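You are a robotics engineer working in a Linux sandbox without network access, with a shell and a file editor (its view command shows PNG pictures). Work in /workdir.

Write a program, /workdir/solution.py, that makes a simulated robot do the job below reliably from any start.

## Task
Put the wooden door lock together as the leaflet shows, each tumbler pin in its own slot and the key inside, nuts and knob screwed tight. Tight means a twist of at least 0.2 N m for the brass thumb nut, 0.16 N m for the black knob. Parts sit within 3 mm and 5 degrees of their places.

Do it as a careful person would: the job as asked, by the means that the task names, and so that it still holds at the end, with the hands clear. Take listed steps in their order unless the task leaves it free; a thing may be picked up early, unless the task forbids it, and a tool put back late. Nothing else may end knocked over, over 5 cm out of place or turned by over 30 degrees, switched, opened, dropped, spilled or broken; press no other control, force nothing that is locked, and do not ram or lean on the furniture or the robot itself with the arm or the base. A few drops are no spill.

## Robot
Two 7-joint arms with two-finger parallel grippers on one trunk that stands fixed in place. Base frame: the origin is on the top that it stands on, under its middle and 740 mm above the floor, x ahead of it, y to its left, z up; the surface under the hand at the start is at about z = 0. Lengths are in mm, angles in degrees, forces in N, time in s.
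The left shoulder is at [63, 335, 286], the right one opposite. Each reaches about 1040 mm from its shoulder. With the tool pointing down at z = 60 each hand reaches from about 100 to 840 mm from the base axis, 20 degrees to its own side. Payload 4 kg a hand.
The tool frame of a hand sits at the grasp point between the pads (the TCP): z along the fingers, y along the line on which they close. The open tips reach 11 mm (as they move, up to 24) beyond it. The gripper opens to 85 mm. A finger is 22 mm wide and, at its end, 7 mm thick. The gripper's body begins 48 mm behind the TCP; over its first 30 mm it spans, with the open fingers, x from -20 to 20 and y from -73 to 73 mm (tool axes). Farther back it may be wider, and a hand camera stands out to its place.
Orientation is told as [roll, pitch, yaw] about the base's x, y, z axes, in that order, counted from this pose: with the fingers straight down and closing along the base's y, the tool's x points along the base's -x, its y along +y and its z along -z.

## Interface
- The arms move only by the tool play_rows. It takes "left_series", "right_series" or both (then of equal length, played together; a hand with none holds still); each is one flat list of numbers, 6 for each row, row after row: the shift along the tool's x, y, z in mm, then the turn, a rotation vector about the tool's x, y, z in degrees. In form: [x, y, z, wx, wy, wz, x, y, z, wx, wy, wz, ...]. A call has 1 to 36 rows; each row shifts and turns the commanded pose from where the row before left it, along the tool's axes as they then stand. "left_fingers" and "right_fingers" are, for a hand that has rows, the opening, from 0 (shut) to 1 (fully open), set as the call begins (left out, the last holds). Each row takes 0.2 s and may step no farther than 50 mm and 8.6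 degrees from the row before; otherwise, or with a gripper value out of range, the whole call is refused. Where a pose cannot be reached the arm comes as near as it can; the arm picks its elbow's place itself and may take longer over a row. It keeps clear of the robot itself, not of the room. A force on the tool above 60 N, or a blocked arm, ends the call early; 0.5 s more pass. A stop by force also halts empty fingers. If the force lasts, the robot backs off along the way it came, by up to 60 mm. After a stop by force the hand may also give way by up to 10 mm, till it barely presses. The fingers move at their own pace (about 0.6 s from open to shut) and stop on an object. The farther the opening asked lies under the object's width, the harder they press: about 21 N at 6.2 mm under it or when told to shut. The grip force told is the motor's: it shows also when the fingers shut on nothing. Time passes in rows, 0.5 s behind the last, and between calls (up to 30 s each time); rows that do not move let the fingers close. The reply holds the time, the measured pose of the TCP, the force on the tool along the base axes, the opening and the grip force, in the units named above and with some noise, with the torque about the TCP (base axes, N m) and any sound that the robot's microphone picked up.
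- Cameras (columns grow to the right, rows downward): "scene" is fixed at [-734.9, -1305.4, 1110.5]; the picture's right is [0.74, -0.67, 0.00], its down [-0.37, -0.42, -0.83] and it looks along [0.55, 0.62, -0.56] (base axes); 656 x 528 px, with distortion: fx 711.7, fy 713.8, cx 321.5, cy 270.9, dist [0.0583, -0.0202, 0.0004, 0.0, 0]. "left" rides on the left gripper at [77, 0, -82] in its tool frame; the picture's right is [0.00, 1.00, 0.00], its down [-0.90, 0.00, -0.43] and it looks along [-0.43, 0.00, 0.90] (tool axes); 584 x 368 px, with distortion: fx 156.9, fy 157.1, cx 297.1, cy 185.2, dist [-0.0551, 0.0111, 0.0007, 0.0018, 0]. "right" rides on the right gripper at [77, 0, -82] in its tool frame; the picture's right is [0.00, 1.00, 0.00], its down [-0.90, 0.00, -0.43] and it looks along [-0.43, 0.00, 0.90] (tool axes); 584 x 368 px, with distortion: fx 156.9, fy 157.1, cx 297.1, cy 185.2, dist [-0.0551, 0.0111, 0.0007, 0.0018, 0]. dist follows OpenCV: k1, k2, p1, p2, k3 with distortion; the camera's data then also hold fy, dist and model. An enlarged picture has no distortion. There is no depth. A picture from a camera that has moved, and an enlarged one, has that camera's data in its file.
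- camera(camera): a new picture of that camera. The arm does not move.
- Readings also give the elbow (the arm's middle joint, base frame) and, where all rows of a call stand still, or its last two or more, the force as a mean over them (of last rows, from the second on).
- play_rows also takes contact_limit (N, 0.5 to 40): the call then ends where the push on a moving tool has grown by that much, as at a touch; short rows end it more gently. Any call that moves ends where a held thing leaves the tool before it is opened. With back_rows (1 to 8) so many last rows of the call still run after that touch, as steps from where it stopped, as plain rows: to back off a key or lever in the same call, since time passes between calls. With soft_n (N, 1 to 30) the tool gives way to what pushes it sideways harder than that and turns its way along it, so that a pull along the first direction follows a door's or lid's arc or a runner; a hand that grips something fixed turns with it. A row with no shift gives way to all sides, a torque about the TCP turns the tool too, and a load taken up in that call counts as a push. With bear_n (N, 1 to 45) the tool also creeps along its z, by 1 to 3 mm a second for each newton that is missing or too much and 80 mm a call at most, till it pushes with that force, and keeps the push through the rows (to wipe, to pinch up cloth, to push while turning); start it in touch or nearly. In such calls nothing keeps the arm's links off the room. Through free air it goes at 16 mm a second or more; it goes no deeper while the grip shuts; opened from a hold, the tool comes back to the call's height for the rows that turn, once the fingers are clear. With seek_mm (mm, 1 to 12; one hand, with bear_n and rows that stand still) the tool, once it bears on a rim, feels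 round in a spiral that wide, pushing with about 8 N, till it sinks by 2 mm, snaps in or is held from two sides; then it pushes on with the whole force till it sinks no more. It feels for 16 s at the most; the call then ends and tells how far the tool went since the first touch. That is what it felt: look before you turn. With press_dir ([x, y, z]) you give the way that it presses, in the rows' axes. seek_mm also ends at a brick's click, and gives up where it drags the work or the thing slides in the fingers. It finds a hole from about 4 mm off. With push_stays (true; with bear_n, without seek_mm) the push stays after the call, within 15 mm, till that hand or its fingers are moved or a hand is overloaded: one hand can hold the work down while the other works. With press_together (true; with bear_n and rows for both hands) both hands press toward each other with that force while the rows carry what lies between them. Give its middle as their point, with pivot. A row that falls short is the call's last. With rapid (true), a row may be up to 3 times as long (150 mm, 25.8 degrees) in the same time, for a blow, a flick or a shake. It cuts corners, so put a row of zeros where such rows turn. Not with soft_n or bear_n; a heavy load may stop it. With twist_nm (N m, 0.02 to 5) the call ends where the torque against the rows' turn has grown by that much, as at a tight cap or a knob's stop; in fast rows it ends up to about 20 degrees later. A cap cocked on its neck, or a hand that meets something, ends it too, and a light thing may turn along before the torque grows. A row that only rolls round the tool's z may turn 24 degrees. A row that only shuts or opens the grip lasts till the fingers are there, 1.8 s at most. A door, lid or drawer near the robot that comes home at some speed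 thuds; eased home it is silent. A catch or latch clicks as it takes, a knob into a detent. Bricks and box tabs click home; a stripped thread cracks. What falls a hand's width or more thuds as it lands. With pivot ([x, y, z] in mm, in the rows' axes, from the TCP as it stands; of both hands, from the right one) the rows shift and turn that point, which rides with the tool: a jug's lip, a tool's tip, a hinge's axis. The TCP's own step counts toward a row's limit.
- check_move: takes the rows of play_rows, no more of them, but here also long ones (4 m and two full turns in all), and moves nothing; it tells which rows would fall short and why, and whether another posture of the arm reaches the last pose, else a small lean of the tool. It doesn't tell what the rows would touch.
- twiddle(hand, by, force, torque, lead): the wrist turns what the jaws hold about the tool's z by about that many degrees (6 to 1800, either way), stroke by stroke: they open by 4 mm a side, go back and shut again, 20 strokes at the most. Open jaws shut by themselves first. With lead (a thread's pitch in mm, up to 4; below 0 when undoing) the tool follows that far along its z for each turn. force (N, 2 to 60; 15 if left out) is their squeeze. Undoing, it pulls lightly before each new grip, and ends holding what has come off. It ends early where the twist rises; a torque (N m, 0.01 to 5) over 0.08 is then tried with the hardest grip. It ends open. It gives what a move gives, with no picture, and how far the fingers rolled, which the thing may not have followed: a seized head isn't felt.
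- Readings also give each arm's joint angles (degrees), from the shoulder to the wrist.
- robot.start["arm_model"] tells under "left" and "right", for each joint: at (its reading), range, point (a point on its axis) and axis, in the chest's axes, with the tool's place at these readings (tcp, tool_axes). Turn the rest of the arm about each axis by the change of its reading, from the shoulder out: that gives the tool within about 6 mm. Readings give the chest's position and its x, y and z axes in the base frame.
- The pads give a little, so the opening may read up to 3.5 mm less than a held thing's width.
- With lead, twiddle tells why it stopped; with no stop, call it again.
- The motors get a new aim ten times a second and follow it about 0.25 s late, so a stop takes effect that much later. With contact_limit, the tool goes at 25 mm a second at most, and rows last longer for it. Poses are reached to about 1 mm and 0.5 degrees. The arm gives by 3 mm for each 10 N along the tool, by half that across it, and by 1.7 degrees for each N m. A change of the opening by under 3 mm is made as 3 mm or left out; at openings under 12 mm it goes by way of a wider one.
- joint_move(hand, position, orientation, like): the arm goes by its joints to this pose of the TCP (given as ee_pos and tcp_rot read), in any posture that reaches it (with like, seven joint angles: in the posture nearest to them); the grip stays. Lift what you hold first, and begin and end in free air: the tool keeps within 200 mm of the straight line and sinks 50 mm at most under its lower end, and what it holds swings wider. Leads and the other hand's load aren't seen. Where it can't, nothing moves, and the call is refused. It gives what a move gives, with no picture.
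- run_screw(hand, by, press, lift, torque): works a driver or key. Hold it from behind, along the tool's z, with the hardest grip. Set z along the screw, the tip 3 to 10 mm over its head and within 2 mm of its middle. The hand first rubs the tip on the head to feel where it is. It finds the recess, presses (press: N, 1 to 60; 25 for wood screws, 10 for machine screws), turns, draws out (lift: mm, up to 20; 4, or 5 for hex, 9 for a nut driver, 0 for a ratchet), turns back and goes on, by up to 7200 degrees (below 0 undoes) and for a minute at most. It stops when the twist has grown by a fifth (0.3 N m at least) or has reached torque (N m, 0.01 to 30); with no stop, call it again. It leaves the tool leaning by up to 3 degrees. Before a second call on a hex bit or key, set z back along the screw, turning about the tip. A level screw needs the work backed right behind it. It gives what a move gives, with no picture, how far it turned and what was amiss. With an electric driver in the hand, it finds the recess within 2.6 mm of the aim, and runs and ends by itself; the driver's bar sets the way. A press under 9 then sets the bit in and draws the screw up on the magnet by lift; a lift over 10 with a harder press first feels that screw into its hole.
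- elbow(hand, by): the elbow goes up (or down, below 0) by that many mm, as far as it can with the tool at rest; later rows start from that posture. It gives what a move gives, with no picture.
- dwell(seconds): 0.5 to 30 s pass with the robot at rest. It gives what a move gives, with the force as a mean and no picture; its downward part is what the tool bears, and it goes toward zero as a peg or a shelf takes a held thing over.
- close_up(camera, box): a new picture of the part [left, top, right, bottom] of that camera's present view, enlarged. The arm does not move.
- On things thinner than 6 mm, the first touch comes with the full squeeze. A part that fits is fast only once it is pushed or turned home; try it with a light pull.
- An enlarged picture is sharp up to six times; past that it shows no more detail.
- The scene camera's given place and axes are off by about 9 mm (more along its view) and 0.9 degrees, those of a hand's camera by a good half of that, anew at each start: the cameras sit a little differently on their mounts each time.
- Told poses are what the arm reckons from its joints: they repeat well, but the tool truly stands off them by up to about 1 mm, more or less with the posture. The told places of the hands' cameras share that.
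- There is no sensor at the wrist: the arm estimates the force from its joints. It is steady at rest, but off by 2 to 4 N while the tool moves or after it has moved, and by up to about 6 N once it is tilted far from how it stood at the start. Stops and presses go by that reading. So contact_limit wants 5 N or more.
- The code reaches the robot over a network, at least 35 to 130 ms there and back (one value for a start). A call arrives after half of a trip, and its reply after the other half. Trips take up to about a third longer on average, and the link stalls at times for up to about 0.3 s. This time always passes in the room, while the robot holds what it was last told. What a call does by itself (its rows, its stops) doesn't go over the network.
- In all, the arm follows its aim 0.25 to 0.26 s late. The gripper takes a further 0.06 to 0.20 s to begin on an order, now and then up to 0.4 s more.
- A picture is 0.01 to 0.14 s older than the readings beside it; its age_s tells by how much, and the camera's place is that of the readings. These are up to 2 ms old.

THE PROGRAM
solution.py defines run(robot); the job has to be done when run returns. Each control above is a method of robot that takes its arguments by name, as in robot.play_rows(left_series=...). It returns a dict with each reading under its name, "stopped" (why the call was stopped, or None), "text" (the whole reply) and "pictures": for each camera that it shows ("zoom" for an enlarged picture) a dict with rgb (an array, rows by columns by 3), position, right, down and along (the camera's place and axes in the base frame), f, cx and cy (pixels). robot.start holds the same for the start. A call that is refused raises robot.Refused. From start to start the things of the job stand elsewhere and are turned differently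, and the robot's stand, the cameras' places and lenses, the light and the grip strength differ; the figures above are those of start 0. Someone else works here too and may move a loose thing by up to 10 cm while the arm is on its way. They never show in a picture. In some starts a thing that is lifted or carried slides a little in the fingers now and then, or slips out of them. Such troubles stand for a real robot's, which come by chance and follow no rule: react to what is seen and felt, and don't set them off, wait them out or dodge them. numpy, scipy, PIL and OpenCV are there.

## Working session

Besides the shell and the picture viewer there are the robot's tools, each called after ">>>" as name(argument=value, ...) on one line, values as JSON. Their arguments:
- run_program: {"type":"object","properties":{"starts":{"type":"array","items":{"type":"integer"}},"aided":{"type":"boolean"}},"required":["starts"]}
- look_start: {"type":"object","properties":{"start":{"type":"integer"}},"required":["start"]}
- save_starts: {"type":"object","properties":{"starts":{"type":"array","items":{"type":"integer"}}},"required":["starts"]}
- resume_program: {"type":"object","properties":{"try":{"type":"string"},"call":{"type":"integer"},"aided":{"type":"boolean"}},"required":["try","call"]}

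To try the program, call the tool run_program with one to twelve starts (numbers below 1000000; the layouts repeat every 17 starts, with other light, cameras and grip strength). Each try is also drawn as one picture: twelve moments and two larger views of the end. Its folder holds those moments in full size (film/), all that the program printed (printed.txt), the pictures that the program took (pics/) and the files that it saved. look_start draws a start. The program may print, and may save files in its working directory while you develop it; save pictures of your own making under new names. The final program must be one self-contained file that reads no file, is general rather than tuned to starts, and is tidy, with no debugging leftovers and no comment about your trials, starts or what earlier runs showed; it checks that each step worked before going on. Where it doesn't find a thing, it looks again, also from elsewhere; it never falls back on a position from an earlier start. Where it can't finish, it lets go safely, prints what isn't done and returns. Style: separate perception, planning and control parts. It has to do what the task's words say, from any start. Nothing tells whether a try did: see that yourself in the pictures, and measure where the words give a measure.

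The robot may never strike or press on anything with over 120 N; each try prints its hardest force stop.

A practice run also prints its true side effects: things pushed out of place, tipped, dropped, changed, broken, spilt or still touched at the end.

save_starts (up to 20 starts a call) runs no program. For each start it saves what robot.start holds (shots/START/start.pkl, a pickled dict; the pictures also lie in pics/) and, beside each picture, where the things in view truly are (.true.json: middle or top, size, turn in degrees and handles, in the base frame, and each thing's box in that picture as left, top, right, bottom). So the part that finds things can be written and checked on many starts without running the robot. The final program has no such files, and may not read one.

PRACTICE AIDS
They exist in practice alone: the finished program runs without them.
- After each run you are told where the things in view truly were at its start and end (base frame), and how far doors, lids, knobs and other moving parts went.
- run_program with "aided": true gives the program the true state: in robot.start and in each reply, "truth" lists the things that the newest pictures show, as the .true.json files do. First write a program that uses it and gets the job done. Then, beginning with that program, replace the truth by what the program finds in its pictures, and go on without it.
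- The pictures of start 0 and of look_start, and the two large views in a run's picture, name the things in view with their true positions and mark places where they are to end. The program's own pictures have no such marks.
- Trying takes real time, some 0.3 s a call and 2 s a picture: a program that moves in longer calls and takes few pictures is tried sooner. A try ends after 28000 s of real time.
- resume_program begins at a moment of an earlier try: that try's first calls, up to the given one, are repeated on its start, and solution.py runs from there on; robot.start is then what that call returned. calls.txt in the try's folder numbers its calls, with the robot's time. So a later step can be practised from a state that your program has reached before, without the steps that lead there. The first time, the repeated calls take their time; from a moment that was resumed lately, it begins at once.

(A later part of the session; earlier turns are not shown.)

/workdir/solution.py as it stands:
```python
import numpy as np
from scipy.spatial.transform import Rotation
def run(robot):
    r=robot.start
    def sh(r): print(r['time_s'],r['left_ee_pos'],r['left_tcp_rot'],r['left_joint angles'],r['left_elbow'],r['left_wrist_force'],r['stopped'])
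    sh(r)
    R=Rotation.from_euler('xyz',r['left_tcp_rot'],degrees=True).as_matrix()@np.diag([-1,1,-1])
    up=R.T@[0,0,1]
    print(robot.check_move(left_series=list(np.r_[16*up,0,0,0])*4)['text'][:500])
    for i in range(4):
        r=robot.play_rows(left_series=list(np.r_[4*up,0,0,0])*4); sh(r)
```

```bash
cd /workdir; ls; wc -l src/*; cat build.sh; cat src/a_models.py
```

```text
build.sh
dev
pics
runs
shots
solution.py
src
start0
tmp1.py
   31 src/ZZ_debug.py
  326 src/a_models.py
  426 src/b_perception.py
  409 src/c_planning.py
  153 src/d_control.py
  564 src/e_job.py
 1909 total
#!/bin/bash
# dev build keeps the lines marked DBG; "final" strips them
cd /workdir
cat src/[a-z]_*.py src/ZZ_debug.py > dev/prog.py
cat src/[a-z]_*.py | grep -v '#DBG' > dev/final.py
if [ "$1" = final ]; then cp dev/final.py solution.py; elif [ "$1" = dev ]; then cp dev/prog.py solution.py; fi
"""Assemble the wooden door lock: bar, four pins, key, front board, four nuts, knob.

The file has five parts: geometry and models, perception, planning, control, and the job.
Lengths are in mm and angles in degrees. Poses are 4 x 4 matrices in the base frame.
The lock's own frame lies on the bench amid its four studs, with x towards the knob and
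y towards the heads of the pins.
"""
import functools
import itertools
from collections import namedtuple
from dataclasses import dataclass

import cv2
import numpy as np
from scipy.linalg import eigh
from scipy.optimize import least_squares
from scipy.spatial import Delaunay
from scipy.spatial.transform import Rotation

# ======================================================================================
# Geometry and models
# ======================================================================================

X, Y, Z = np.eye(3)
inv = np.linalg.inv
norm = np.linalg.norm


def shift(x=0.0, y=0.0, z=0.0):
    pose = np.eye(4)
    pose[:3, 3] = x, y, z
    return pose


def spin(axis, angle):
    pose = np.eye(4)
    pose[:3, :3] = cv2.Rodrigues(np.radians(angle) * np.asarray(axis, float))[0]
    return pose


def from_twist(twist):
    """The pose with this shift and this rotation vector."""
    return shift(*twist[:3]) @ spin(twist[3:], 1.0)


def to_twist(pose):
    return np.r_[pose[:3, 3], Rotation.from_matrix(pose[:3, :3]).as_rotvec(degrees=True)]


def place_of(pose):
    return pose[:3, 3]


def heading(pose):
    return np.degrees(np.arctan2(pose[1, 0], pose[0, 0]))


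def levelled(pose):
    """The pose laid flat on the bench."""
    return shift(*pose[:2, 3]) @ spin(Z, heading(pose))


def lifted(pose, height):
    return shift(0, 0, height) @ pose


def lean(pose):
    """The angle between a pose's z axis and the vertical line."""
    return np.degrees(np.arccos(min(1.0, abs(pose[2, 2]))))


def carry(pose, points):
    return np.asarray(points) @ pose[:3, :3].T + pose[:3, 3]


def wrap(angle):
    return (angle + 180.0) % 360.0 - 180.0


def grid(*axes):
    return np.stack(np.meshgrid(*axes, indexing="ij"), -1).reshape(-1, len(axes))


def spaced(low, high, step):
    return np.linspace(low, high, max(2, int(np.ceil((high - low) / step)) + 1))


class Shape:
    """A rigid body of boxes (x0, x1, y0, y1, z0, z1), upright drums (x, y, radius, z0, z1)
    and the rims of holes (x, y, radius, z)."""

    def __init__(self, boxes=(), drums=(), holes=(), step=3.0):
        self.boxes = np.array(boxes, float).reshape(-1, 3, 2)
        self.drums = np.array(drums, float).reshape(-1, 5)
        self.holes = np.array(holes, float).reshape(-1, 4)
        self.step = step
        around = [[(x - r, x + r), (y - r, y + r), (z0, z1)] for x, y, r, z0, z1 in self.drums]
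        self.blocks = np.concatenate([self.boxes, np.reshape(around, (-1, 3, 2))])
        self.low, self.high = self.blocks[:, :, 0].min(0), self.blocks[:, :, 1].max(0)
        self.middle = (self.low + self.high) / 2
        self.radius = norm(self.high - self.middle)
        self.corners = grid(*zip(self.low, self.high))

    def distance(self, points):
        """How far each point is outside the body; below zero within it."""
        best = np.full(len(points), np.inf)
        if len(self.boxes):
            out = np.maximum(self.boxes[:, :, 0] - points[:, None], points[:, None] - self.boxes[:, :, 1])
            best = (norm(np.maximum(out, 0), axis=2) + np.minimum(out.max(2), 0)).min(1)
        for x, y, r, z0, z1 in self.drums:
            side = np.hypot(points[:, 0] - x, points[:, 1] - y) - r
            end = np.maximum(z0 - points[:, 2], points[:, 2] - z1)
            out = np.hypot(np.maximum(side, 0), np.maximum(end, 0)) + np.minimum(np.maximum(side, end), 0)
            best = np.minimum(best, out)
        return best

    def hides(self, eye, points):
        """Which of the points the body hides from the eye."""
        def cuts(low, high):
            a, b = (low + 0.3 - eye) / ray, (high - 0.3 - eye) / ray
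            enter, leave = np.minimum(a, b).max(1), np.maximum(a, b).min(1)
            return (enter < leave) & (enter < 1) & (leave > 0)

        ray = points - eye
        ray[np.abs(ray) < 1e-9] = 1e-9
        near = cuts(self.low - 0.3, self.high + 0.3)
        ray, hidden = ray[near], np.zeros(near.sum(), bool)
        for box in self.boxes:
            hidden |= cuts(*box.T)
        for x, y, r, z0, z1 in self.drums:
            off = eye[:2] - (x, y)
            square, mixed = (ray[:, :2] ** 2).sum(1), ray[:, :2] @ off
            root = np.sqrt(np.maximum(mixed ** 2 - square * (off @ off - (r - 0.25) ** 2), 0))
            a, b = (z0 + 0.1 - eye[2]) / ray[:, 2], (z1 - 0.1 - eye[2]) / ray[:, 2]
            enter = np.maximum((-mixed - root) / square, np.minimum(a, b))
            leave = np.minimum((-mixed + root) / square, np.maximum(a, b))
            hidden |= (enter < leave) & (enter < 1) & (leave > 0)
        near[near] = hidden
        return near

    def creases(self):
        """Points on the body's sharp edges and the edges' directions there."""
        points, directions = [], []
        for box, axis in itertools.product(self.boxes, range(3)):
            a, b = np.delete(np.eye(3), axis, 0)
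            values = list(box)
            values[axis] = spaced(box[axis, 0] + 1.5, box[axis, 1] - 1.5, self.step)
            line = grid(*values)
            filled = sum(self.distance(line + 0.5 * (i * a + j * b)) < 0 for i in (1, -1) for j in (1, -1))
            points.append(line[filled % 2 == 1])
            directions.append(np.tile(np.eye(3)[axis], (len(points[-1]), 1)))
        rims = [(x, y, r, z) for x, y, r, *ends in self.drums for z in ends
                if not any(wider > r and z in faces for _, _, wider, *faces in self.drums)] + list(self.holes)
        for x, y, r, z in rims:
            angle = np.linspace(0, 2 * np.pi, max(12, int(2 * np.pi * r / self.step)), endpoint=False)
            cos, sin = np.cos(angle), np.sin(angle)
            points.append(np.c_[x + r * cos, y + r * sin, z + 0 * cos])
            directions.append(np.c_[-sin, cos, 0 * cos])
        return np.concatenate(points), np.concatenate(directions)

    def edges_from(self, eye):
        """The creases and the drums' outlines that an eye at this place sees."""
        points, directions = self.creases
        for x, y, r, z0, z1 in self.drums[self.drums[:, 4] - self.drums[:, 3] > 6]:
            off = eye[:2] - (x, y)
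            half = np.arccos(min(1.0, r / max(norm(off), 1e-6)))
            for angle in np.arctan2(off[1], off[0]) + np.array([half, -half]):
                line = grid([x + r * np.cos(angle)], [y + r * np.sin(angle)], spaced(z0 + 1.5, z1 - 1.5, self.step))
                points, directions = np.r_[points, line], np.r_[directions, np.tile(Z, (len(line), 1))]
        seen = ~self.hides(eye, points)
        return points[seen], directions[seen]

    def skin(self):
        """Points spread over the body's surface."""
        points = [grid(*(spaced(a, b, np.clip(np.ptp(block, axis=1).min(), 5, 16)) for a, b in block))
                  for block in self.boxes]
        points += [grid([0], [0], [z0, (z0 + z1) / 2, z1]) + (x + r * np.cos(angle), y + r * np.sin(angle), 0)
                   for x, y, r, z0, z1 in self.drums for angle in np.arange(12) * np.pi / 6]
        points = np.concatenate(points)
        return points[self.distance(points) > -0.1]

    def core(self):
        """Points well within the body."""
        points = grid(*(spaced(a + 2.5, b - 2.5, max(3, (b - a) / 12)) for a, b in zip(self.low, self.high)))
        return points[self.distance(points) < -2]


STUDS = [(88.2 * i, 59.15 * j) for i, j in ((-1, 1), (1, -1), (1, 1), (-1, -1))]
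LOCK = Shape(
    boxes=[(-150, 150, -95, 95, 0, 15), (-105, 105, -75, 75, 15, 23.2),
           (-72.2, 72.2, -75, -45.7, 23.2, 31.3), (-72.2, 72.2, 62.75, 75, 23.2, 49),
           (72.2, 105, -75, -45.7, 23.2, 49), (-105, -72.2, -75, -45.7, 23.2, 49),
           (72.2, 105, -14.3, 75, 23.2, 49), (-105, -72.2, 40.3, 75, 23.2, 49),
           (-105, -72.2, -14.3, -7.2, 23.2, 49), (-105, -72.2, -7.2, 40.3, 23.2, 35.5)]
    + [(max(x - 7.33, -72.2) if x > -60 else -72.2, x + 7.33 if x < 60 else 72.2, -14.3, 62.75, 23.2, 31.3)
       for x in range(-60, 61, 30)],
    drums=[(x, y, 2.9, 49, 72.5) for x, y in STUDS],
    holes=[(135.7 * i, 80.3 * j, 3.9, 15) for i in (1, -1) for j in (1, -1)], step=4.0)
BAR_STUD = (130.0, 0.0)
BAR = Shape(
    boxes=[(-150, 150, -15, 5, 0, 23.4), (-150, -68.6, 5, 15, 0, 23.4), (38.6, 150, 5, 15, 0, 23.4)]
    + [(x - 6.4, x + 6.4, 5, 15, 0, 23.4) for x in (-45, -15, 15)],
    drums=[(*BAR_STUD, 2.5, 23.4, 35.3)], step=4.0)
HEADS = {"red": 14, "cream": 26, "black": 8, "yellow": 20}
PINS = {colour: Shape(boxes=[(-7, 7, -38, y, 0, 11.8), (-7, 7, y, 38, 0, 24)], step=2.5)
        for colour, y in HEADS.items()}
KEY = Shape(
    boxes=[(-119.5, -74.8, -25.9, 8, 0, 11.2), (-74.8, 119.5, -17.7, 0, 0, 11.2)]
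    + [(30 * i - 2.0, 30 * i + 9.6, 0, y, 0, 11.2) for i, y in enumerate(HEADS.values())])
BOARD = Shape(boxes=[(-105, 105, -75, 75, 0, 12), (-50, 50, -13, 13, 12, 29)],
              holes=[(x, y, 4.25, 12) for x, y in STUDS], step=4.0)
NUT = Shape(drums=[(0, 0, 8, 0, 5), (0, 0, 12.75, 5, 14)], holes=[(0, 0, 3.15, 0), (0, 0, 3.15, 14)], step=2.0)
KNOB = Shape(drums=[(0, 0, 9.9, 0, 16.3), (0, 0, 14, 16.3, 28), (0, 0, 10, 28, 32)], holes=[(0, 0, 2.7, 0)], step=2.0)

# A grip on an upright part: where the fingers go, the headings of their closing line, the width
# there, and the height of their tips.
Grip = namedtuple("Grip", "x y yaws width floor")
# A grip for a part that lies any way up: its closing line, its width, and points of the faces it takes.
Pinch = namedtuple("Pinch", "axis width face")
# A kind of part. `turns` leave it looking the same, and `rests` are the ways it can lie, upright first.
# Its tint is how it differs from the bench in log brightness, red over green and green over blue:
# the usual values and how far they stray.
Kind = namedtuple("Kind", "name shape grips turns tint rests pinches")
# A part's place in the lock's frame, the height at which its underside enters, its thread if it has
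# one, and its step in the leaflet.
Seat = namedtuple("Seat", "kind pose rim thread step")
Thread = namedtuple("Thread", "pitch twist")

ROUND = tuple(range(0, 360, 15))
UPRIGHT = np.eye(4)


def rests_of(shape, *rolls):
    """The poses of a shape on the bench: upright, and rolled over in these ways."""
    return [UPRIGHT] + [shift(*-carry(roll, shape.core).mean(0)[:2], -carry(roll, shape.skin)[:, 2].min()) @ roll
                        for roll in rolls]


def flat_kind(name, shape, grips, turns, tint):
    return Kind(name, shape, grips, turns, tint, [UPRIGHT], [])


def pin_kind(colour, tint):
    shape, head = PINS[colour], HEADS[colour]
    grips = [Grip(0, min(32, head / 2 + 19), (90, 270), 14, 16), Grip(0, -15, (90, 270), 14, 2.5),
             Grip(0, 0, (0, 180), 76, 2.5)]
    on_head = spin(Y, 180) @ spin(X, -np.degrees(np.arctan2(12.2, 38 + head)))
    across, along, up = spaced(-6, 6, 2), spaced(-14, -4, 2), spaced(1, 11, 2)
    pinches = [Pinch(Y, 76, grid(across, [0], up)), Pinch(X, 14, grid([0], along, up)),
               Pinch(Z, 11.8, grid(across, along, [5.9]))]
    return Kind(f"{colour} pin", shape, grips, (0,), tint, rests_of(shape, spin(Y, 90), spin(Y, -90), on_head), pinches)


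def round_kind(name, shape, floor, tint):
    *_, radius, low, high = shape.drums[shape.drums[:, 2].argmax()]
    return Kind(name, shape, [Grip(0, 0, (0,), 2 * radius, floor)], ROUND, tint,
                rests_of(shape, spin(Y, 90), spin(Y, 180)), [Pinch(Y, 2 * radius, grid([0], [0], spaced(low, high, 0.5)))])


KINDS = {kind.name: kind for kind in (
    flat_kind("front board", BOARD, [Grip(0, 0, (0,), 26, 14.5)], (0, 180), ((0.33, 0.21, 0.17), (0.35, 0.1, 0.12))),
    flat_kind("bar", BAR, [Grip(x, 0, (0, 180), 30, 11.5) for x in (15, -15)], (0,),
              ((-0.06, 0.19, 0.01), (0.35, 0.12, 0.16))),
    flat_kind("key", KEY, [Grip(-102, -9, (0, 180), 34, 2.5), Grip(-22, -8.85, (0, 180), 17.7, 2.5)], (0,),
              ((0.64, 0.03, 0.15), (0.45, 0.12, 0.14))),
    pin_kind("yellow", ((0.6, 0.07, 0.6), (0.45, 0.17, 0.33))),
    pin_kind("red", ((-0.18, 0.54, 0.0), (0.5, 0.26, 0.2))),
    pin_kind("cream", ((0.75, -0.05, 0.04), (0.45, 0.14, 0.16))),
    pin_kind("black", ((-0.25, -0.04, -0.13), (0.55, 0.1, 0.14))),
    round_kind("nut", NUT, 2.5, ((0.5, 0.0, 0.55), (0.8, 0.24, 0.6))),
    round_kind("knob", KNOB, 14.0, ((-0.2, -0.04, -0.13), (0.5, 0.1, 0.15))))}
SEATS = [Seat(KINDS["bar"], shift(15, -30, 23.2), 49, None, 2),
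         *(Seat(KINDS[f"{colour} pin"], shift(30 * i - 45, 14.6, 23.2), 47, None, 3) for i, colour in enumerate(HEADS)),
         Seat(KINDS["key"], shift(-49, 12.3, 35.5), 49, None, 4),
         Seat(KINDS["front board"], shift(0, 0, 49), 72.5, None, 5),
         *(Seat(KINDS["nut"], shift(x, y, 61), 72.5, Thread(1.0, 0.26), 6) for x, y in STUDS),
         Seat(KINDS["knob"], shift(145, -30, 46.6), 58.5, Thread(1.0, 0.22), 7)]
LEDGES = (15.0, 32.0, 47.0, 61.0)

SHEET = Shape(boxes=[(-210, 210, 2, 297, -1.5, 0)], step=6.0)
LEAFLET = Shape(boxes=[(-212, 212, 0, 299, -150, 1)])
LEAFLET_LEAN = spin(X, 62)
LEAFLET_DEPTH = 205.0
TRUNK = [(Shape(boxes=[(-112, 78, -33, 33, 85, 120)],
                drums=[(15, 0, 48, 0, 90), (60, 330, 50, 0, 335), (60, -330, 50, 0, 335)]), np.eye(4)),
         (Shape(drums=[(0, 0, 22, 0, 900)]), shift(10, 0, 110) @ spin(Y, -15.5))]
CAMERA_CASE = Shape(boxes=[(45, 103, -25, 25, -125, -74)])


def finger_reach(opening):
    """How far the fingertips stand beyond the tool's point at this opening."""
    return float(np.interp(opening, (14, 30, 45, 60, 85), (24.0, 23.6, 21.9, 18.9, 11.1)))


class Part:
    """One part of the kit: its pose if that is known, the seat that it is in, and the one it is threaded on."""

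    def __init__(self, kind):
        self.kind = kind
        self.pose = self.seat = self.threaded = None


@functools.lru_cache(maxsize=None)
def hand_shape(opening):
    """Fingers, knuckles, body and camera of a hand, in the tool's frame."""
    gap, tip = opening / 2, finger_reach(opening)
    finger = [(11, gap, gap + 7.2, tip - 38, tip), (11, gap, gap + 12, tip - 38, tip - 6),
              (11, gap, gap + 13.8, tip - 38, tip - 10), (14, gap + 2, gap + 22, tip - 50, tip - 33),
              (18, min(gap, 24), gap / 2 + 44, -56, tip - 46), (20, 8, gap / 3 + 60, -85, -52)]
    boxes = [(-half, half, *sorted((side * y0, side * y1)), z0, z1)
             for half, y0, y1, z0, z1 in finger for side in (1, -1)]
    boxes += [(-30, 30, -42, 42, -90, -56), (-55, 45, -45, 45, -175, -80), (45, 88, -46, 46, -178, -148)]
    return Shape(boxes=boxes, step=2.0)


@functools.lru_cache(maxsize=None)
def hand_outline(opening):
    """The hand with a margin round it, within which its own edges could be taken for a part's."""
    boxes = hand_shape(opening).boxes.copy()
    inner = np.abs(boxes[:, 1]).argmin(1)
    for box, side in zip(boxes[:10], inner):
        box[1, side] = np.sign(box[1].sum()) * min(abs(box[1, side]), opening / 2)
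    return Shape(boxes=boxes + (-1.6, 1.6))
```

```bash
cd /workdir; cat src/b_perception.py
```

```text
# ======================================================================================
# Perception
# ======================================================================================

Sighting = namedtuple("Sighting", "pose support")
RESTING = (30, 30, 0.7, 0.3, 0.3, 30)
UNMOVED = (0.7, 1, 0.3, 0.3, 0.3, 0.5)
SLID = (3, 1, 1.5, 0.4, 4, 0.6)
FIXED = (2, 2, 0.7, 0.15, 0.15, 0.4)
THREADED = (0.7, 0.7, 3, 0.2, 0.2, 0.2)
UNBOUND = (30, 30, 30, 10, 10, 30)
CLEAR, SURE, LIKELY, FAINT = 0.76, 0.6, 0.45, 0.2


class Lens:
    """A pinhole camera's inner data, with OpenCV's distortion where it is told."""

    def __init__(self, data):
        self.focal = np.array([data["f"], data.get("fy", data["f"])], float)
        self.centre = np.array([data["cx"], data["cy"]], float)
        self.dist = data.get("dist")
        self.size = np.array(data["rgb"].shape[1::-1])

    def project(self, local):
        flat = local[..., :2] / np.maximum(local[..., 2:], 1.0)
        if self.dist is not None:
            k1, k2, p1, p2, k3 = self.dist
            x, y = flat[..., 0], flat[..., 1]
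            r2 = x * x + y * y
            bulge = 1 + r2 * (k1 + r2 * (k2 + r2 * k3))
            flat = np.stack([x * bulge + 2 * p1 * x * y + p2 * (r2 + 2 * x * x),
                             y * bulge + p1 * (r2 + 2 * y * y) + 2 * p2 * x * y], -1)
        return self.centre + self.focal * flat


def told_eye(data):
    """The camera's pose as a picture's data tell it."""
    eye = shift(*data["position"])
    eye[:3, :3] = Rotation.from_matrix(np.array([data["right"], data["down"], data["along"]]).T).as_matrix()
    return eye


class Camera:
    """A hand's camera: its full view's lens and its place on the tool, as told and as measured."""

    def __init__(self, data, tool):
        self.lens = Lens(data)
        self.told_mount = inv(tool) @ told_eye(data)
        self.mount = self.told_mount
        self.calibrated = False

    def box_around(self, tool, points):
        """The part of the full view that holds the points, with the view's own proportions."""
        pixels = self.lens.project(carry(inv(tool @ self.mount), points))
        low, high = (np.clip(edge, 0, self.lens.size) for edge in (pixels.min(0), pixels.max(0)))
        size = self.lens.size * np.clip(((high - low + 6) / self.lens.size).max(), 1 / 6, 1)
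        corner = np.clip((low + high - size) / 2, 0, self.lens.size - size)
        return [int(round(v)) for v in (*corner, *(corner + size))]


class View:
    """What a hand's camera has in sight with the tool at a pose and the fingers so far open."""

    def __init__(self, camera, tool, opening):
        self.camera, self.lens, self.tool, self.hand = camera, camera.lens, tool, hand_outline(round(opening))
        self.opening = opening  #DBG

    @property
    def eye(self):
        return self.tool @ self.camera.mount

    def project(self, points):
        return self.lens.project(carry(inv(self.eye), points))

    def scale(self, point):
        """Pixels to the millimetre at this point."""
        return self.lens.focal[0] / max(carry(inv(self.eye), point)[2], 30.0)

    def shows(self, points, covers=()):
        """Which points lie in the frame, hidden neither by the hand nor by the (shape, pose) covers."""
        local = carry(inv(self.eye), points)
        pixels = self.lens.project(local)
        shown = (local[:, 2] > 20) & (pixels > 3).all(1) & (pixels < self.lens.size - 4).all(1)
        for shape, pose in ((self.hand, self.tool), *covers):
            back = inv(pose)
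            shown[shown] = ~shape.hides(carry(back, place_of(self.eye)), carry(back, points[shown]))
        return shown


class Picture(View):
    """A picture of such a view. Its own data give the tool's turn more finely than the readings do."""

    def __init__(self, data, camera, tool_place, opening):
        super().__init__(camera, told_eye(data) @ inv(camera.told_mount), opening)
        self.tool[:3, 3] = tool_place
        self.lens, self.rgb = Lens(data), data["rgb"]
        self.tone = cv2.GaussianBlur(16 * np.sqrt(self.rgb.astype(np.float32) + 10), (0, 0), 0.7)


def sample(image, pixels, how=cv2.INTER_LINEAR):
    """An image's values at a table of pixel positions."""
    pixels = pixels.astype(np.float32)
    return cv2.remap(image, pixels[..., 0], pixels[..., 1], how, borderMode=cv2.BORDER_REPLICATE)


def match_edges(shape, pose, picture, reach, covers, frame):
    """Seek each visible edge of a shape within `reach` to either side of where it should be.

    For each edge point this gives how far off an edge was found (mm), how strong that is, how that
    offset changes with a twist of the shape in `frame`, and the size of a pixel there."""
    points, directions = shape.edges_from(carry(inv(pose), place_of(picture.eye)))
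    points, directions = carry(pose, points), directions @ pose[:3, :3].T
    shown = picture.shows(points, covers)
    for cover, cover_pose in covers:
        shown[shown] = cover.distance(carry(inv(cover_pose), points[shown])) > 1.5
    points, directions = points[shown], directions[shown]
    pixels = picture.project(points)
    slopes = np.stack([picture.project(points + 0.1 * axis) - pixels for axis in (X, Y, Z)], 2) / 0.1
    along = np.einsum("nij,nj->ni", slopes, directions)
    clear = norm(along, axis=1) > 0.3 * norm(slopes, axis=(1, 2)) / np.sqrt(2)
    if clear.sum() < 4:
        return np.zeros((0, 9))
    points, pixels, slopes, along = points[clear], pixels[clear], slopes[clear], along[clear]
    along /= norm(along, axis=1, keepdims=True)
    across = along[:, ::-1] * (1, -1)
    pull = np.einsum("ni,nij->nj", across, slopes)
    scale = norm(pull, axis=1)
    limit = np.maximum(reach * scale, 1.6)
    steps = np.arange(-np.ceil(limit.max()) - 1.5, np.ceil(limit.max()) + 1.6, 0.5)
    line = pixels[:, None] + steps[:, None] * across[:, None]
    profile = sum(sample(picture.tone, line + k * along[:, None], cv2.INTER_CUBIC) for k in (-1.5, 0, 1.5)) / 3
    rise = norm(profile[:, 2:] - profile[:, :-2], axis=2)
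    before, here, after, steps = rise[:, :-2], rise[:, 1:-1], rise[:, 2:], steps[2:-2]
    peak = (here >= before) & (here > after) & (np.abs(steps) <= limit[:, None])
    merit = peak * np.minimum(here, 25) * np.exp(-(steps / limit[:, None]) ** 2)
    best = np.arange(len(points)), merit.argmax(1)
    bend = np.minimum(before[best] - 2 * here[best] + after[best], -1e-6)
    offset = steps[best[1]] + 0.25 * np.clip((before[best] - after[best]) / bend, -1, 1)
    pull = pull / scale[:, None] @ frame[:3, :3]
    turn = np.radians(np.cross(carry(inv(frame), points), pull))
    return np.c_[offset / scale, here[best] * peak[best], 1 / scale, pull, turn]


def fit(shape, guess, pictures, spread, reaches=(3, 2, 1, 0.6), covers=(), frame=None):
    """Move a shape from a guessed pose till its edges lie on those of the pictures.

    `spread` tells how far the guess may be off along and about the axes of `frame`. The support
    is the share of the shape's visible edges that the pictures then show."""
    frame = guess if frame is None else frame
    prior, twist, pose = np.diag(1 / np.square(spread, dtype=float)), np.zeros(6), guess
    for reach in (*reaches, reaches[-1]):
        found = np.concatenate([match_edges(shape, pose, p, reach, covers, frame) for p in pictures])
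        if len(found) < 12:
            return Sighting(guess, 0.0)
        offset, strength, pixel, slopes = found[:, 0], found[:, 1], found[:, 2], found[:, 3:]
        noise = np.maximum(0.15, 0.4 * pixel)
        trust = np.clip((strength - 1.5) / 8, 0, 1) / (2 * noise) ** 2
        step = np.zeros(6)
        for width in (0.6, 0.4, 0.25, 0.25):
            weight = trust / (1 + ((offset - slopes @ step) / np.maximum(noise, width * reach)) ** 2) ** 2
            normal = slopes.T * weight
            step = np.linalg.solve(normal @ slopes + prior, normal @ offset - prior @ twist)
        twist += step
        pose = frame @ from_twist(twist) @ inv(frame) @ guess
        close = np.abs(offset - slopes @ step) < np.maximum(0.45, 0.8 * pixel)
    return Sighting(pose, support_of(close * np.clip((strength - 1.5) / 3, 0, 1), slopes[:, :3]))


def support_of(shown, normals):
    """How well edges bear a pose out: from the share that is shown, over all and in the weakest direction."""
    share, slack = shown.mean(), 3 * np.eye(3)
    weakest = eigh(normals.T * shown @ normals + share * slack, normals.T @ normals + slack, eigvals_only=True)[0]
    return float(np.sqrt(share * max(weakest, 0)))


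def best_of(sightings):
    return max(filter(None, sightings), key=lambda sighting: sighting.support, default=Sighting(None, 0.0))


def colour_of(tone):
    """Log brightness, red over green and green over blue."""
    red, green, blue = np.moveaxis(2 * np.log(np.maximum(tone, 1.0)), -1, 0)
    return np.stack([green, red - green, green - blue], -1)


def tint_misfit(colour, tint):
    """How far a colour, counted from the bench's, is from a tint; 1 is the rim of what is usual."""
    return np.abs((colour - tint[0]) / tint[1]).max(-1)


class PlanView:
    """Pictures redrawn from straight above on a grid, for any height of the things in them."""

    def __init__(self, pictures, frame, low, high, cell, covers=()):
        self.frame, self.low, self.cell, self.covers = frame, np.asarray(low, float), cell, list(covers)
        axes = [np.arange(a, b, cell) for a, b in zip(low, high)]
        self.size = tuple(len(axis) for axis in axes)
        self.places = carry(frame, grid(*axes, [0.0]))
        self.layers, self.bench = {}, {}
        for picture in pictures:
            bare = self.places[::7][picture.shows(self.places[::7], covers)]
            if len(bare) > 20:
                self.bench[picture] = np.median(colour_of(sample(picture.tone, picture.project(bare)[None, :30000])[0]), 0)

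    def layer(self, height):
        """The edges, as complex numbers with twice their normal's angle, and the colours at a height."""
        if height not in self.layers:
            points = self.places + height * Z
            edges, colours = np.zeros(self.size, np.complex64), np.zeros((*self.size, 3), np.float32)
            total = np.full(self.size, 1e-9, np.float32)
            for picture, bench in self.bench.items():
                shown = cv2.erode(picture.shows(points, self.covers).reshape(self.size).astype(np.uint8), np.ones((3, 3)))
                if not shown.any():
                    continue
                blur = 0.4 * self.cell * picture.scale(points[shown.ravel() > 0].mean(0))
                tone = sample(cv2.GaussianBlur(picture.tone, (0, 0), blur), picture.project(points).reshape(*self.size, 2))
                dx, dy = (cv2.Scharr(tone, -1, j, 1 - j) / 32 for j in (0, 1))
                edge = ((dx + 1j * dy) ** 2).sum(2) / ((dx * dx + dy * dy).sum(2) + 60)
                ray = points - place_of(picture.eye)
                weight = shown * (np.abs(ray[:, 2]) / norm(ray, axis=1)).reshape(self.size) ** 8
                edges, total = edges + weight * edge, total + weight
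                colours = colours + weight[..., None] * (colour_of(tone) - bench)
            self.layers[height] = ((edges / total).astype(np.complex64), colours / total[..., None], total > 2e-9)
        return self.layers[height]

    def search(self, shape, rest, count, allowed, turns=360):
        """The likeliest poses of a shape that lies as in `rest`, but turned, and shifted to an allowed cell."""
        up = rest[2, :3]
        points, directions = shape.edges_from(1e5 * up)
        top = (np.abs(directions @ up) < 0.8) & (shape.distance(points + 3 * up) > 0.2)
        keep = np.flatnonzero(top)[::max(1, top.sum() // 70)]
        points, directions = carry(rest, points[keep]), directions[keep] @ rest[:3, :3].T
        heights, level = np.unique(np.round(points[:, 2] / 3) * 3, return_inverse=True)
        spots = (points[:, 0] + 1j * points[:, 1]) / self.cell
        normals = -np.exp(2j * np.arctan2(directions[:, 1], directions[:, 0]))
        pad = int(np.abs(spots).max()) + 2
        stack = np.pad([self.layer(height)[0] for height in heights], ((0, 0), (pad, pad), (pad, pad)))
        rows, columns = np.nonzero(allowed)
        starts = (rows + pad) * stack.shape[2] + columns + pad
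        yaws = np.arange(0, max(turns, 1), 360 / np.ceil(4 * np.abs(spots).max() if turns else 1))
        scores = np.zeros((len(yaws), len(starts)), np.float32)
        for score, turn in zip(scores, np.exp(1j * np.radians(yaws))):
            at = np.round(spots * turn)
            offsets = ((level * stack.shape[1] + at.real) * stack.shape[2] + at.imag).astype(int)
            for offset, normal in zip(offsets, np.conj(normals * turn ** 2).astype(np.complex64)):
                score += (stack.ravel()[starts + offset] * normal).real
        poses = []
        while len(poses) < count and scores.size and scores.max() > 0.05 * len(spots):
            yaw, cell = np.unravel_index(scores.argmax(), scores.shape)
            place = self.low + self.cell * np.array([rows[cell], columns[cell]])
            poses.append(self.frame @ shift(*place) @ spin(Z, yaws[yaw]) @ rest)
            near = np.hypot(rows - rows[cell], columns - columns[cell]) * self.cell < max(10, shape.radius / 8)
            scores[np.ix_(np.abs(wrap(yaws - yaws[yaw])) < 20, near)] = 0
        return poses


def tint_match(kind, pose, picture, bench):
    """1 if a part at this pose has its kind's colour in the picture, down to 0 if it has not."""
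    pixels = picture.project(carry(pose, kind.shape.core))
    colour = np.median(colour_of(sample(picture.tone, pixels[None])[0]), 0) - bench
    return float(np.clip(1.8 - tint_misfit(colour, kind.tint), 0, 1))


def judge(kind, guess, plan, covers):
    """A part fitted to the nearest pictures of a plan; a wrong colour lessens its support."""
    core = carry(guess, kind.shape.core)
    shares = {picture: picture.shows(core, covers).mean() for picture in plan.bench}
    pictures = [picture for picture, share in shares.items() if share > max(0.3, 0.7 * max(shares.values()))]
    pictures = sorted(pictures, key=lambda picture: -picture.scale(place_of(guess)))[:3]
    if not pictures:
        return None
    spread = RESTING if on_bench(kind, guess) else UNBOUND
    sightings = [fit(kind.shape, guess, [picture], spread, (4, 2, 1, 0.6), covers, shift(*core.mean(0)))
                 for picture in pictures]
    support = np.mean(sorted(sighting.support for sighting in sightings)[-2:])
    match = max(tint_match(kind, seen.pose, picture, plan.bench[picture]) for seen, picture in zip(sightings, pictures))
    return Sighting(best_of(sightings).pose, support * match)


def find_parts(kind, plan, others, rests, count):
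    """Sightings of a kind of part that lies as one of the rests, clear of the other things, the best first."""
    found = []
    for rest in rests:
        core = carry(rest, kind.shape.core)
        heights = core[np.hypot(*core[:, :2].T) < 9][:, 2]
        _, colours, shown = plan.layer(np.round((heights.max() + 2.5) / 3) * 3)
        allowed = cv2.dilate((shown & (tint_misfit(colours, kind.tint) < 1.3)).astype(np.uint8), np.ones((3, 3))) > 0
        middles = plan.places[allowed.ravel()] + heights.mean() * Z
        gaps = np.min([shape.distance(carry(inv(pose), middles)) for shape, pose in others], 0)
        allowed[allowed] = (gaps > 3) & (on_bench(kind, rest) | (gaps < 30))
        turns = 360 if lean(rest) > 45 else 0 if kind.turns == ROUND else 360 / len(kind.turns)
        guesses = plan.search(kind.shape, rest, count, allowed, turns)
        found += filter(None, (judge(kind, guess, plan, plan.covers + others) for guess in guesses))
    return sorted(found, key=lambda sighting: -sighting.support)


def on_bench(kind, pose):
    """Whether a part at this pose lies on the bench in one of its ways to rest."""
    return any(frame[2, 2] > 0.998 and abs(frame[2, 3]) < 2.5 for frame in pose @ inv(kind.rests))


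def settled(kind, pose):
    """The pose, made exact if the part lies on the bench in one of its ways to rest."""
    if kind.turns == ROUND and lean(pose) > 25:
        pose = pose @ spin(Z, np.degrees(np.arctan2(-pose[2, 1], -pose[2, 0])))
    if not on_bench(kind, pose):
        return pose
    rest = max(kind.rests, key=lambda rest: rest[2, :3] @ pose[2, :3])
    return levelled(pose @ inv(rest)) @ rest


def sight_loose(kind, guess, picture, covers):
    """A part near a guessed pose: lying on the bench, or else perched aslant on something."""
    def stands(pose):
        points = carry(pose, kind.shape.skin)
        return abs(min(points[:, 2].min(), *(shape.distance(carry(inv(at), points)).min() for shape, at in covers))) < 3.5

    middle = shift(*carry(guess, kind.shape.core).mean(0))
    best = fit(kind.shape, guess, [picture], RESTING, (6, 3, 1.5, 0.7), covers, middle)
    swing = min(22.0, 900 / kind.shape.radius / 2)
    for roll, pitch in grid((0, -swing, swing), (0, -swing, swing)):
        if best.support > (CLEAR if on_bench(kind, best.pose) else 0.9):
            break
        start = middle @ spin((roll, pitch, 0), 1.0) @ inv(middle) @ guess
        seen = fit(kind.shape, start, [picture], UNBOUND, (8, 5, 3, 1.5, 0.7), covers, middle)
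        if seen.support > best.support + (0.12 if on_bench(kind, best.pose) else 0) and stands(seen.pose):
            best = seen
    return best


def in_seat(error):
    """Whether a part that is this far from its seat counts as being in it."""
    return norm(place_of(error)) < 2.6 and norm(to_twist(error)[3:]) < 3.5


def seat_error(kind, pose, goal):
    """A part's pose in its seat's frame, with the turn taken out that leaves it looking the same."""
    error = inv(goal) @ pose
    turns = [-heading(error)] if kind.turns == ROUND else kind.turns
    return max((error @ spin(Z, turn) for turn in turns), key=np.trace)


def surroundings(shape, pose, margin=12.0):
    """The corners of a box round a part."""
    return carry(pose, grid(*zip(shape.low - margin, shape.high + margin)))


def sight_seated(seat, goal, picture, covers):
    """A part in its seat, whose pose is `goal`, or on its way down the thread."""
    best = fit(seat.kind.shape, goal, [picture], FIXED, (3, 2, 1, 0.6), covers)
    for height in (0, 3, 6) if seat.thread else ():
        seen = fit(seat.kind.shape, lifted(goal, height), [picture], THREADED, (3, 2, 1, 0.6), covers)
        best = seen if height == 0 or seen.support > best.support + 0.05 else best
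    return best


def sight_held(kind, guess, pictures, covers):
    """A part between the fingers, where it may have slid or swung from the guessed pose."""
    pads = pictures[0].tool @ shift(0, 0, 18)
    best = fit(kind.shape, guess, pictures, UNMOVED, (1.5, 0.8, 0.5), covers, pads)
    for x, z, swing in grid((0, -4, 4), (0, 4), (0, -6, 6)):
        if best.support > 0.93 or (best.support > 0.8 and (x or z or swing)):
            break
        start = pads @ shift(x, 0, z) @ spin(Y, swing) @ inv(pads) @ guess
        slid = fit(kind.shape, start, pictures, SLID, (3, 1.5, 0.8, 0.5), covers, pads)
        best = slid if slid.support > best.support + 0.06 else best
    return best


def find_lock(pictures):
    """The best sighting of the lock's base within the arms' reach."""
    plan = PlanView(pictures, np.eye(4), (100, -700), (900, 700), 5.0)
    guesses = plan.search(LOCK, np.eye(4), 5, plan.layer(30.0)[2])
    guesses += [guess @ spin(Z, 180) for guess in guesses[:2]]
    return best_of(fit(LOCK, guess, pictures, (30, 30, 6, 0.5, 0.5, 30), (8, 5, 3, 2)) for guess in guesses)


def find_leaflet(pictures, lock):
    """The pose of the leaflet's face: a pale sheet that stands behind the lock. None if there is none."""
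    rim = [(x, 0, 0, 1) for x in spaced(-200, 200, 25)]
    rim += [(210 * side, y, -side, 0) for side in (1, -1) for y in spaced(10, 160, 15)]
    rim = np.array(rim, float)
    pairs = np.stack([np.c_[rim[:, :2] + way * 7 * rim[:, 2:], np.zeros(len(rim))] for way in (1, -1)])
    places = grid(np.arange(-400, 401, 8.0), np.arange(130, 420, 6.0), [0.0]) @ lock[:3, :3].T
    best, best_score = None, 0.2 * len(rim)
    for yaw in range(-14, 15, 2):
        face = lock @ spin(Z, yaw) @ LEAFLET_LEAN
        score = np.zeros(len(places))
        for picture in pictures:
            pixels = picture.project(places[:, None] + carry(face, pairs.reshape(-1, 3)))
            inside, outside = np.split(sample(picture.tone.min(2), pixels), 2, axis=1)
            framed = np.logical_and(*np.split(((pixels > 0) & (pixels < picture.lens.size)).all(2), 2, axis=1))
            score += (framed * np.clip((inside - outside) / 40, -1, 1)).sum(1) / len(pictures)
        if score.max() > best_score:
            best, best_score = shift(*places[score.argmax()]) @ face, score.max()
    return best


def sight_leaflet(guess, pictures):
    """The leaflet's face more exactly, near a guessed pose."""
    seen = fit(SHEET, guess, pictures, (30, 30, 2, 1, 0.3, 10), (14, 8, 4, 2, 1), frame=guess @ inv(LEAFLET_LEAN))
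    return levelled(seen.pose) @ LEAFLET_LEAN if seen.support > LIKELY else guess


def solve_mount(camera, views):
    """The camera's place on the tool and the lock's pose that best explain (picture, lock as seen) pairs.

    Also gives how far the views then disagree, in mm."""
    marks = grid([-130, 0, 130], [-80, 0, 80], [15, 50])
    seen = [carry(inv(picture.eye) @ lock, marks) for picture, lock in views]
    first = views[0][1]
    level = shift(*first[:2, 3]) @ spin(Z, heading(first))
    spread = np.array([6, 6, 6, 0.7, 0.7, 0.7, 30, 30, 0.2, 0.03, 0.03, 10])

    def unpack(values):
        return camera.told_mount @ from_twist(values[:6]), level @ from_twist(values[6:])

    def misfits(values):
        mount, lock = unpack(values)
        local = [carry(inv(picture.tool @ mount) @ lock, marks) for picture, _ in views]
        return np.array([a[:, :2] - b[:, :2] * a[:, 2:] / b[:, 2:] for a, b in zip(local, seen)])

    values = least_squares(lambda v: np.r_[misfits(v).ravel(), v / spread], np.zeros(12), x_scale=spread).x
    return (*unpack(values), np.sqrt(np.mean(misfits(values) ** 2, axis=(1, 2))))
```

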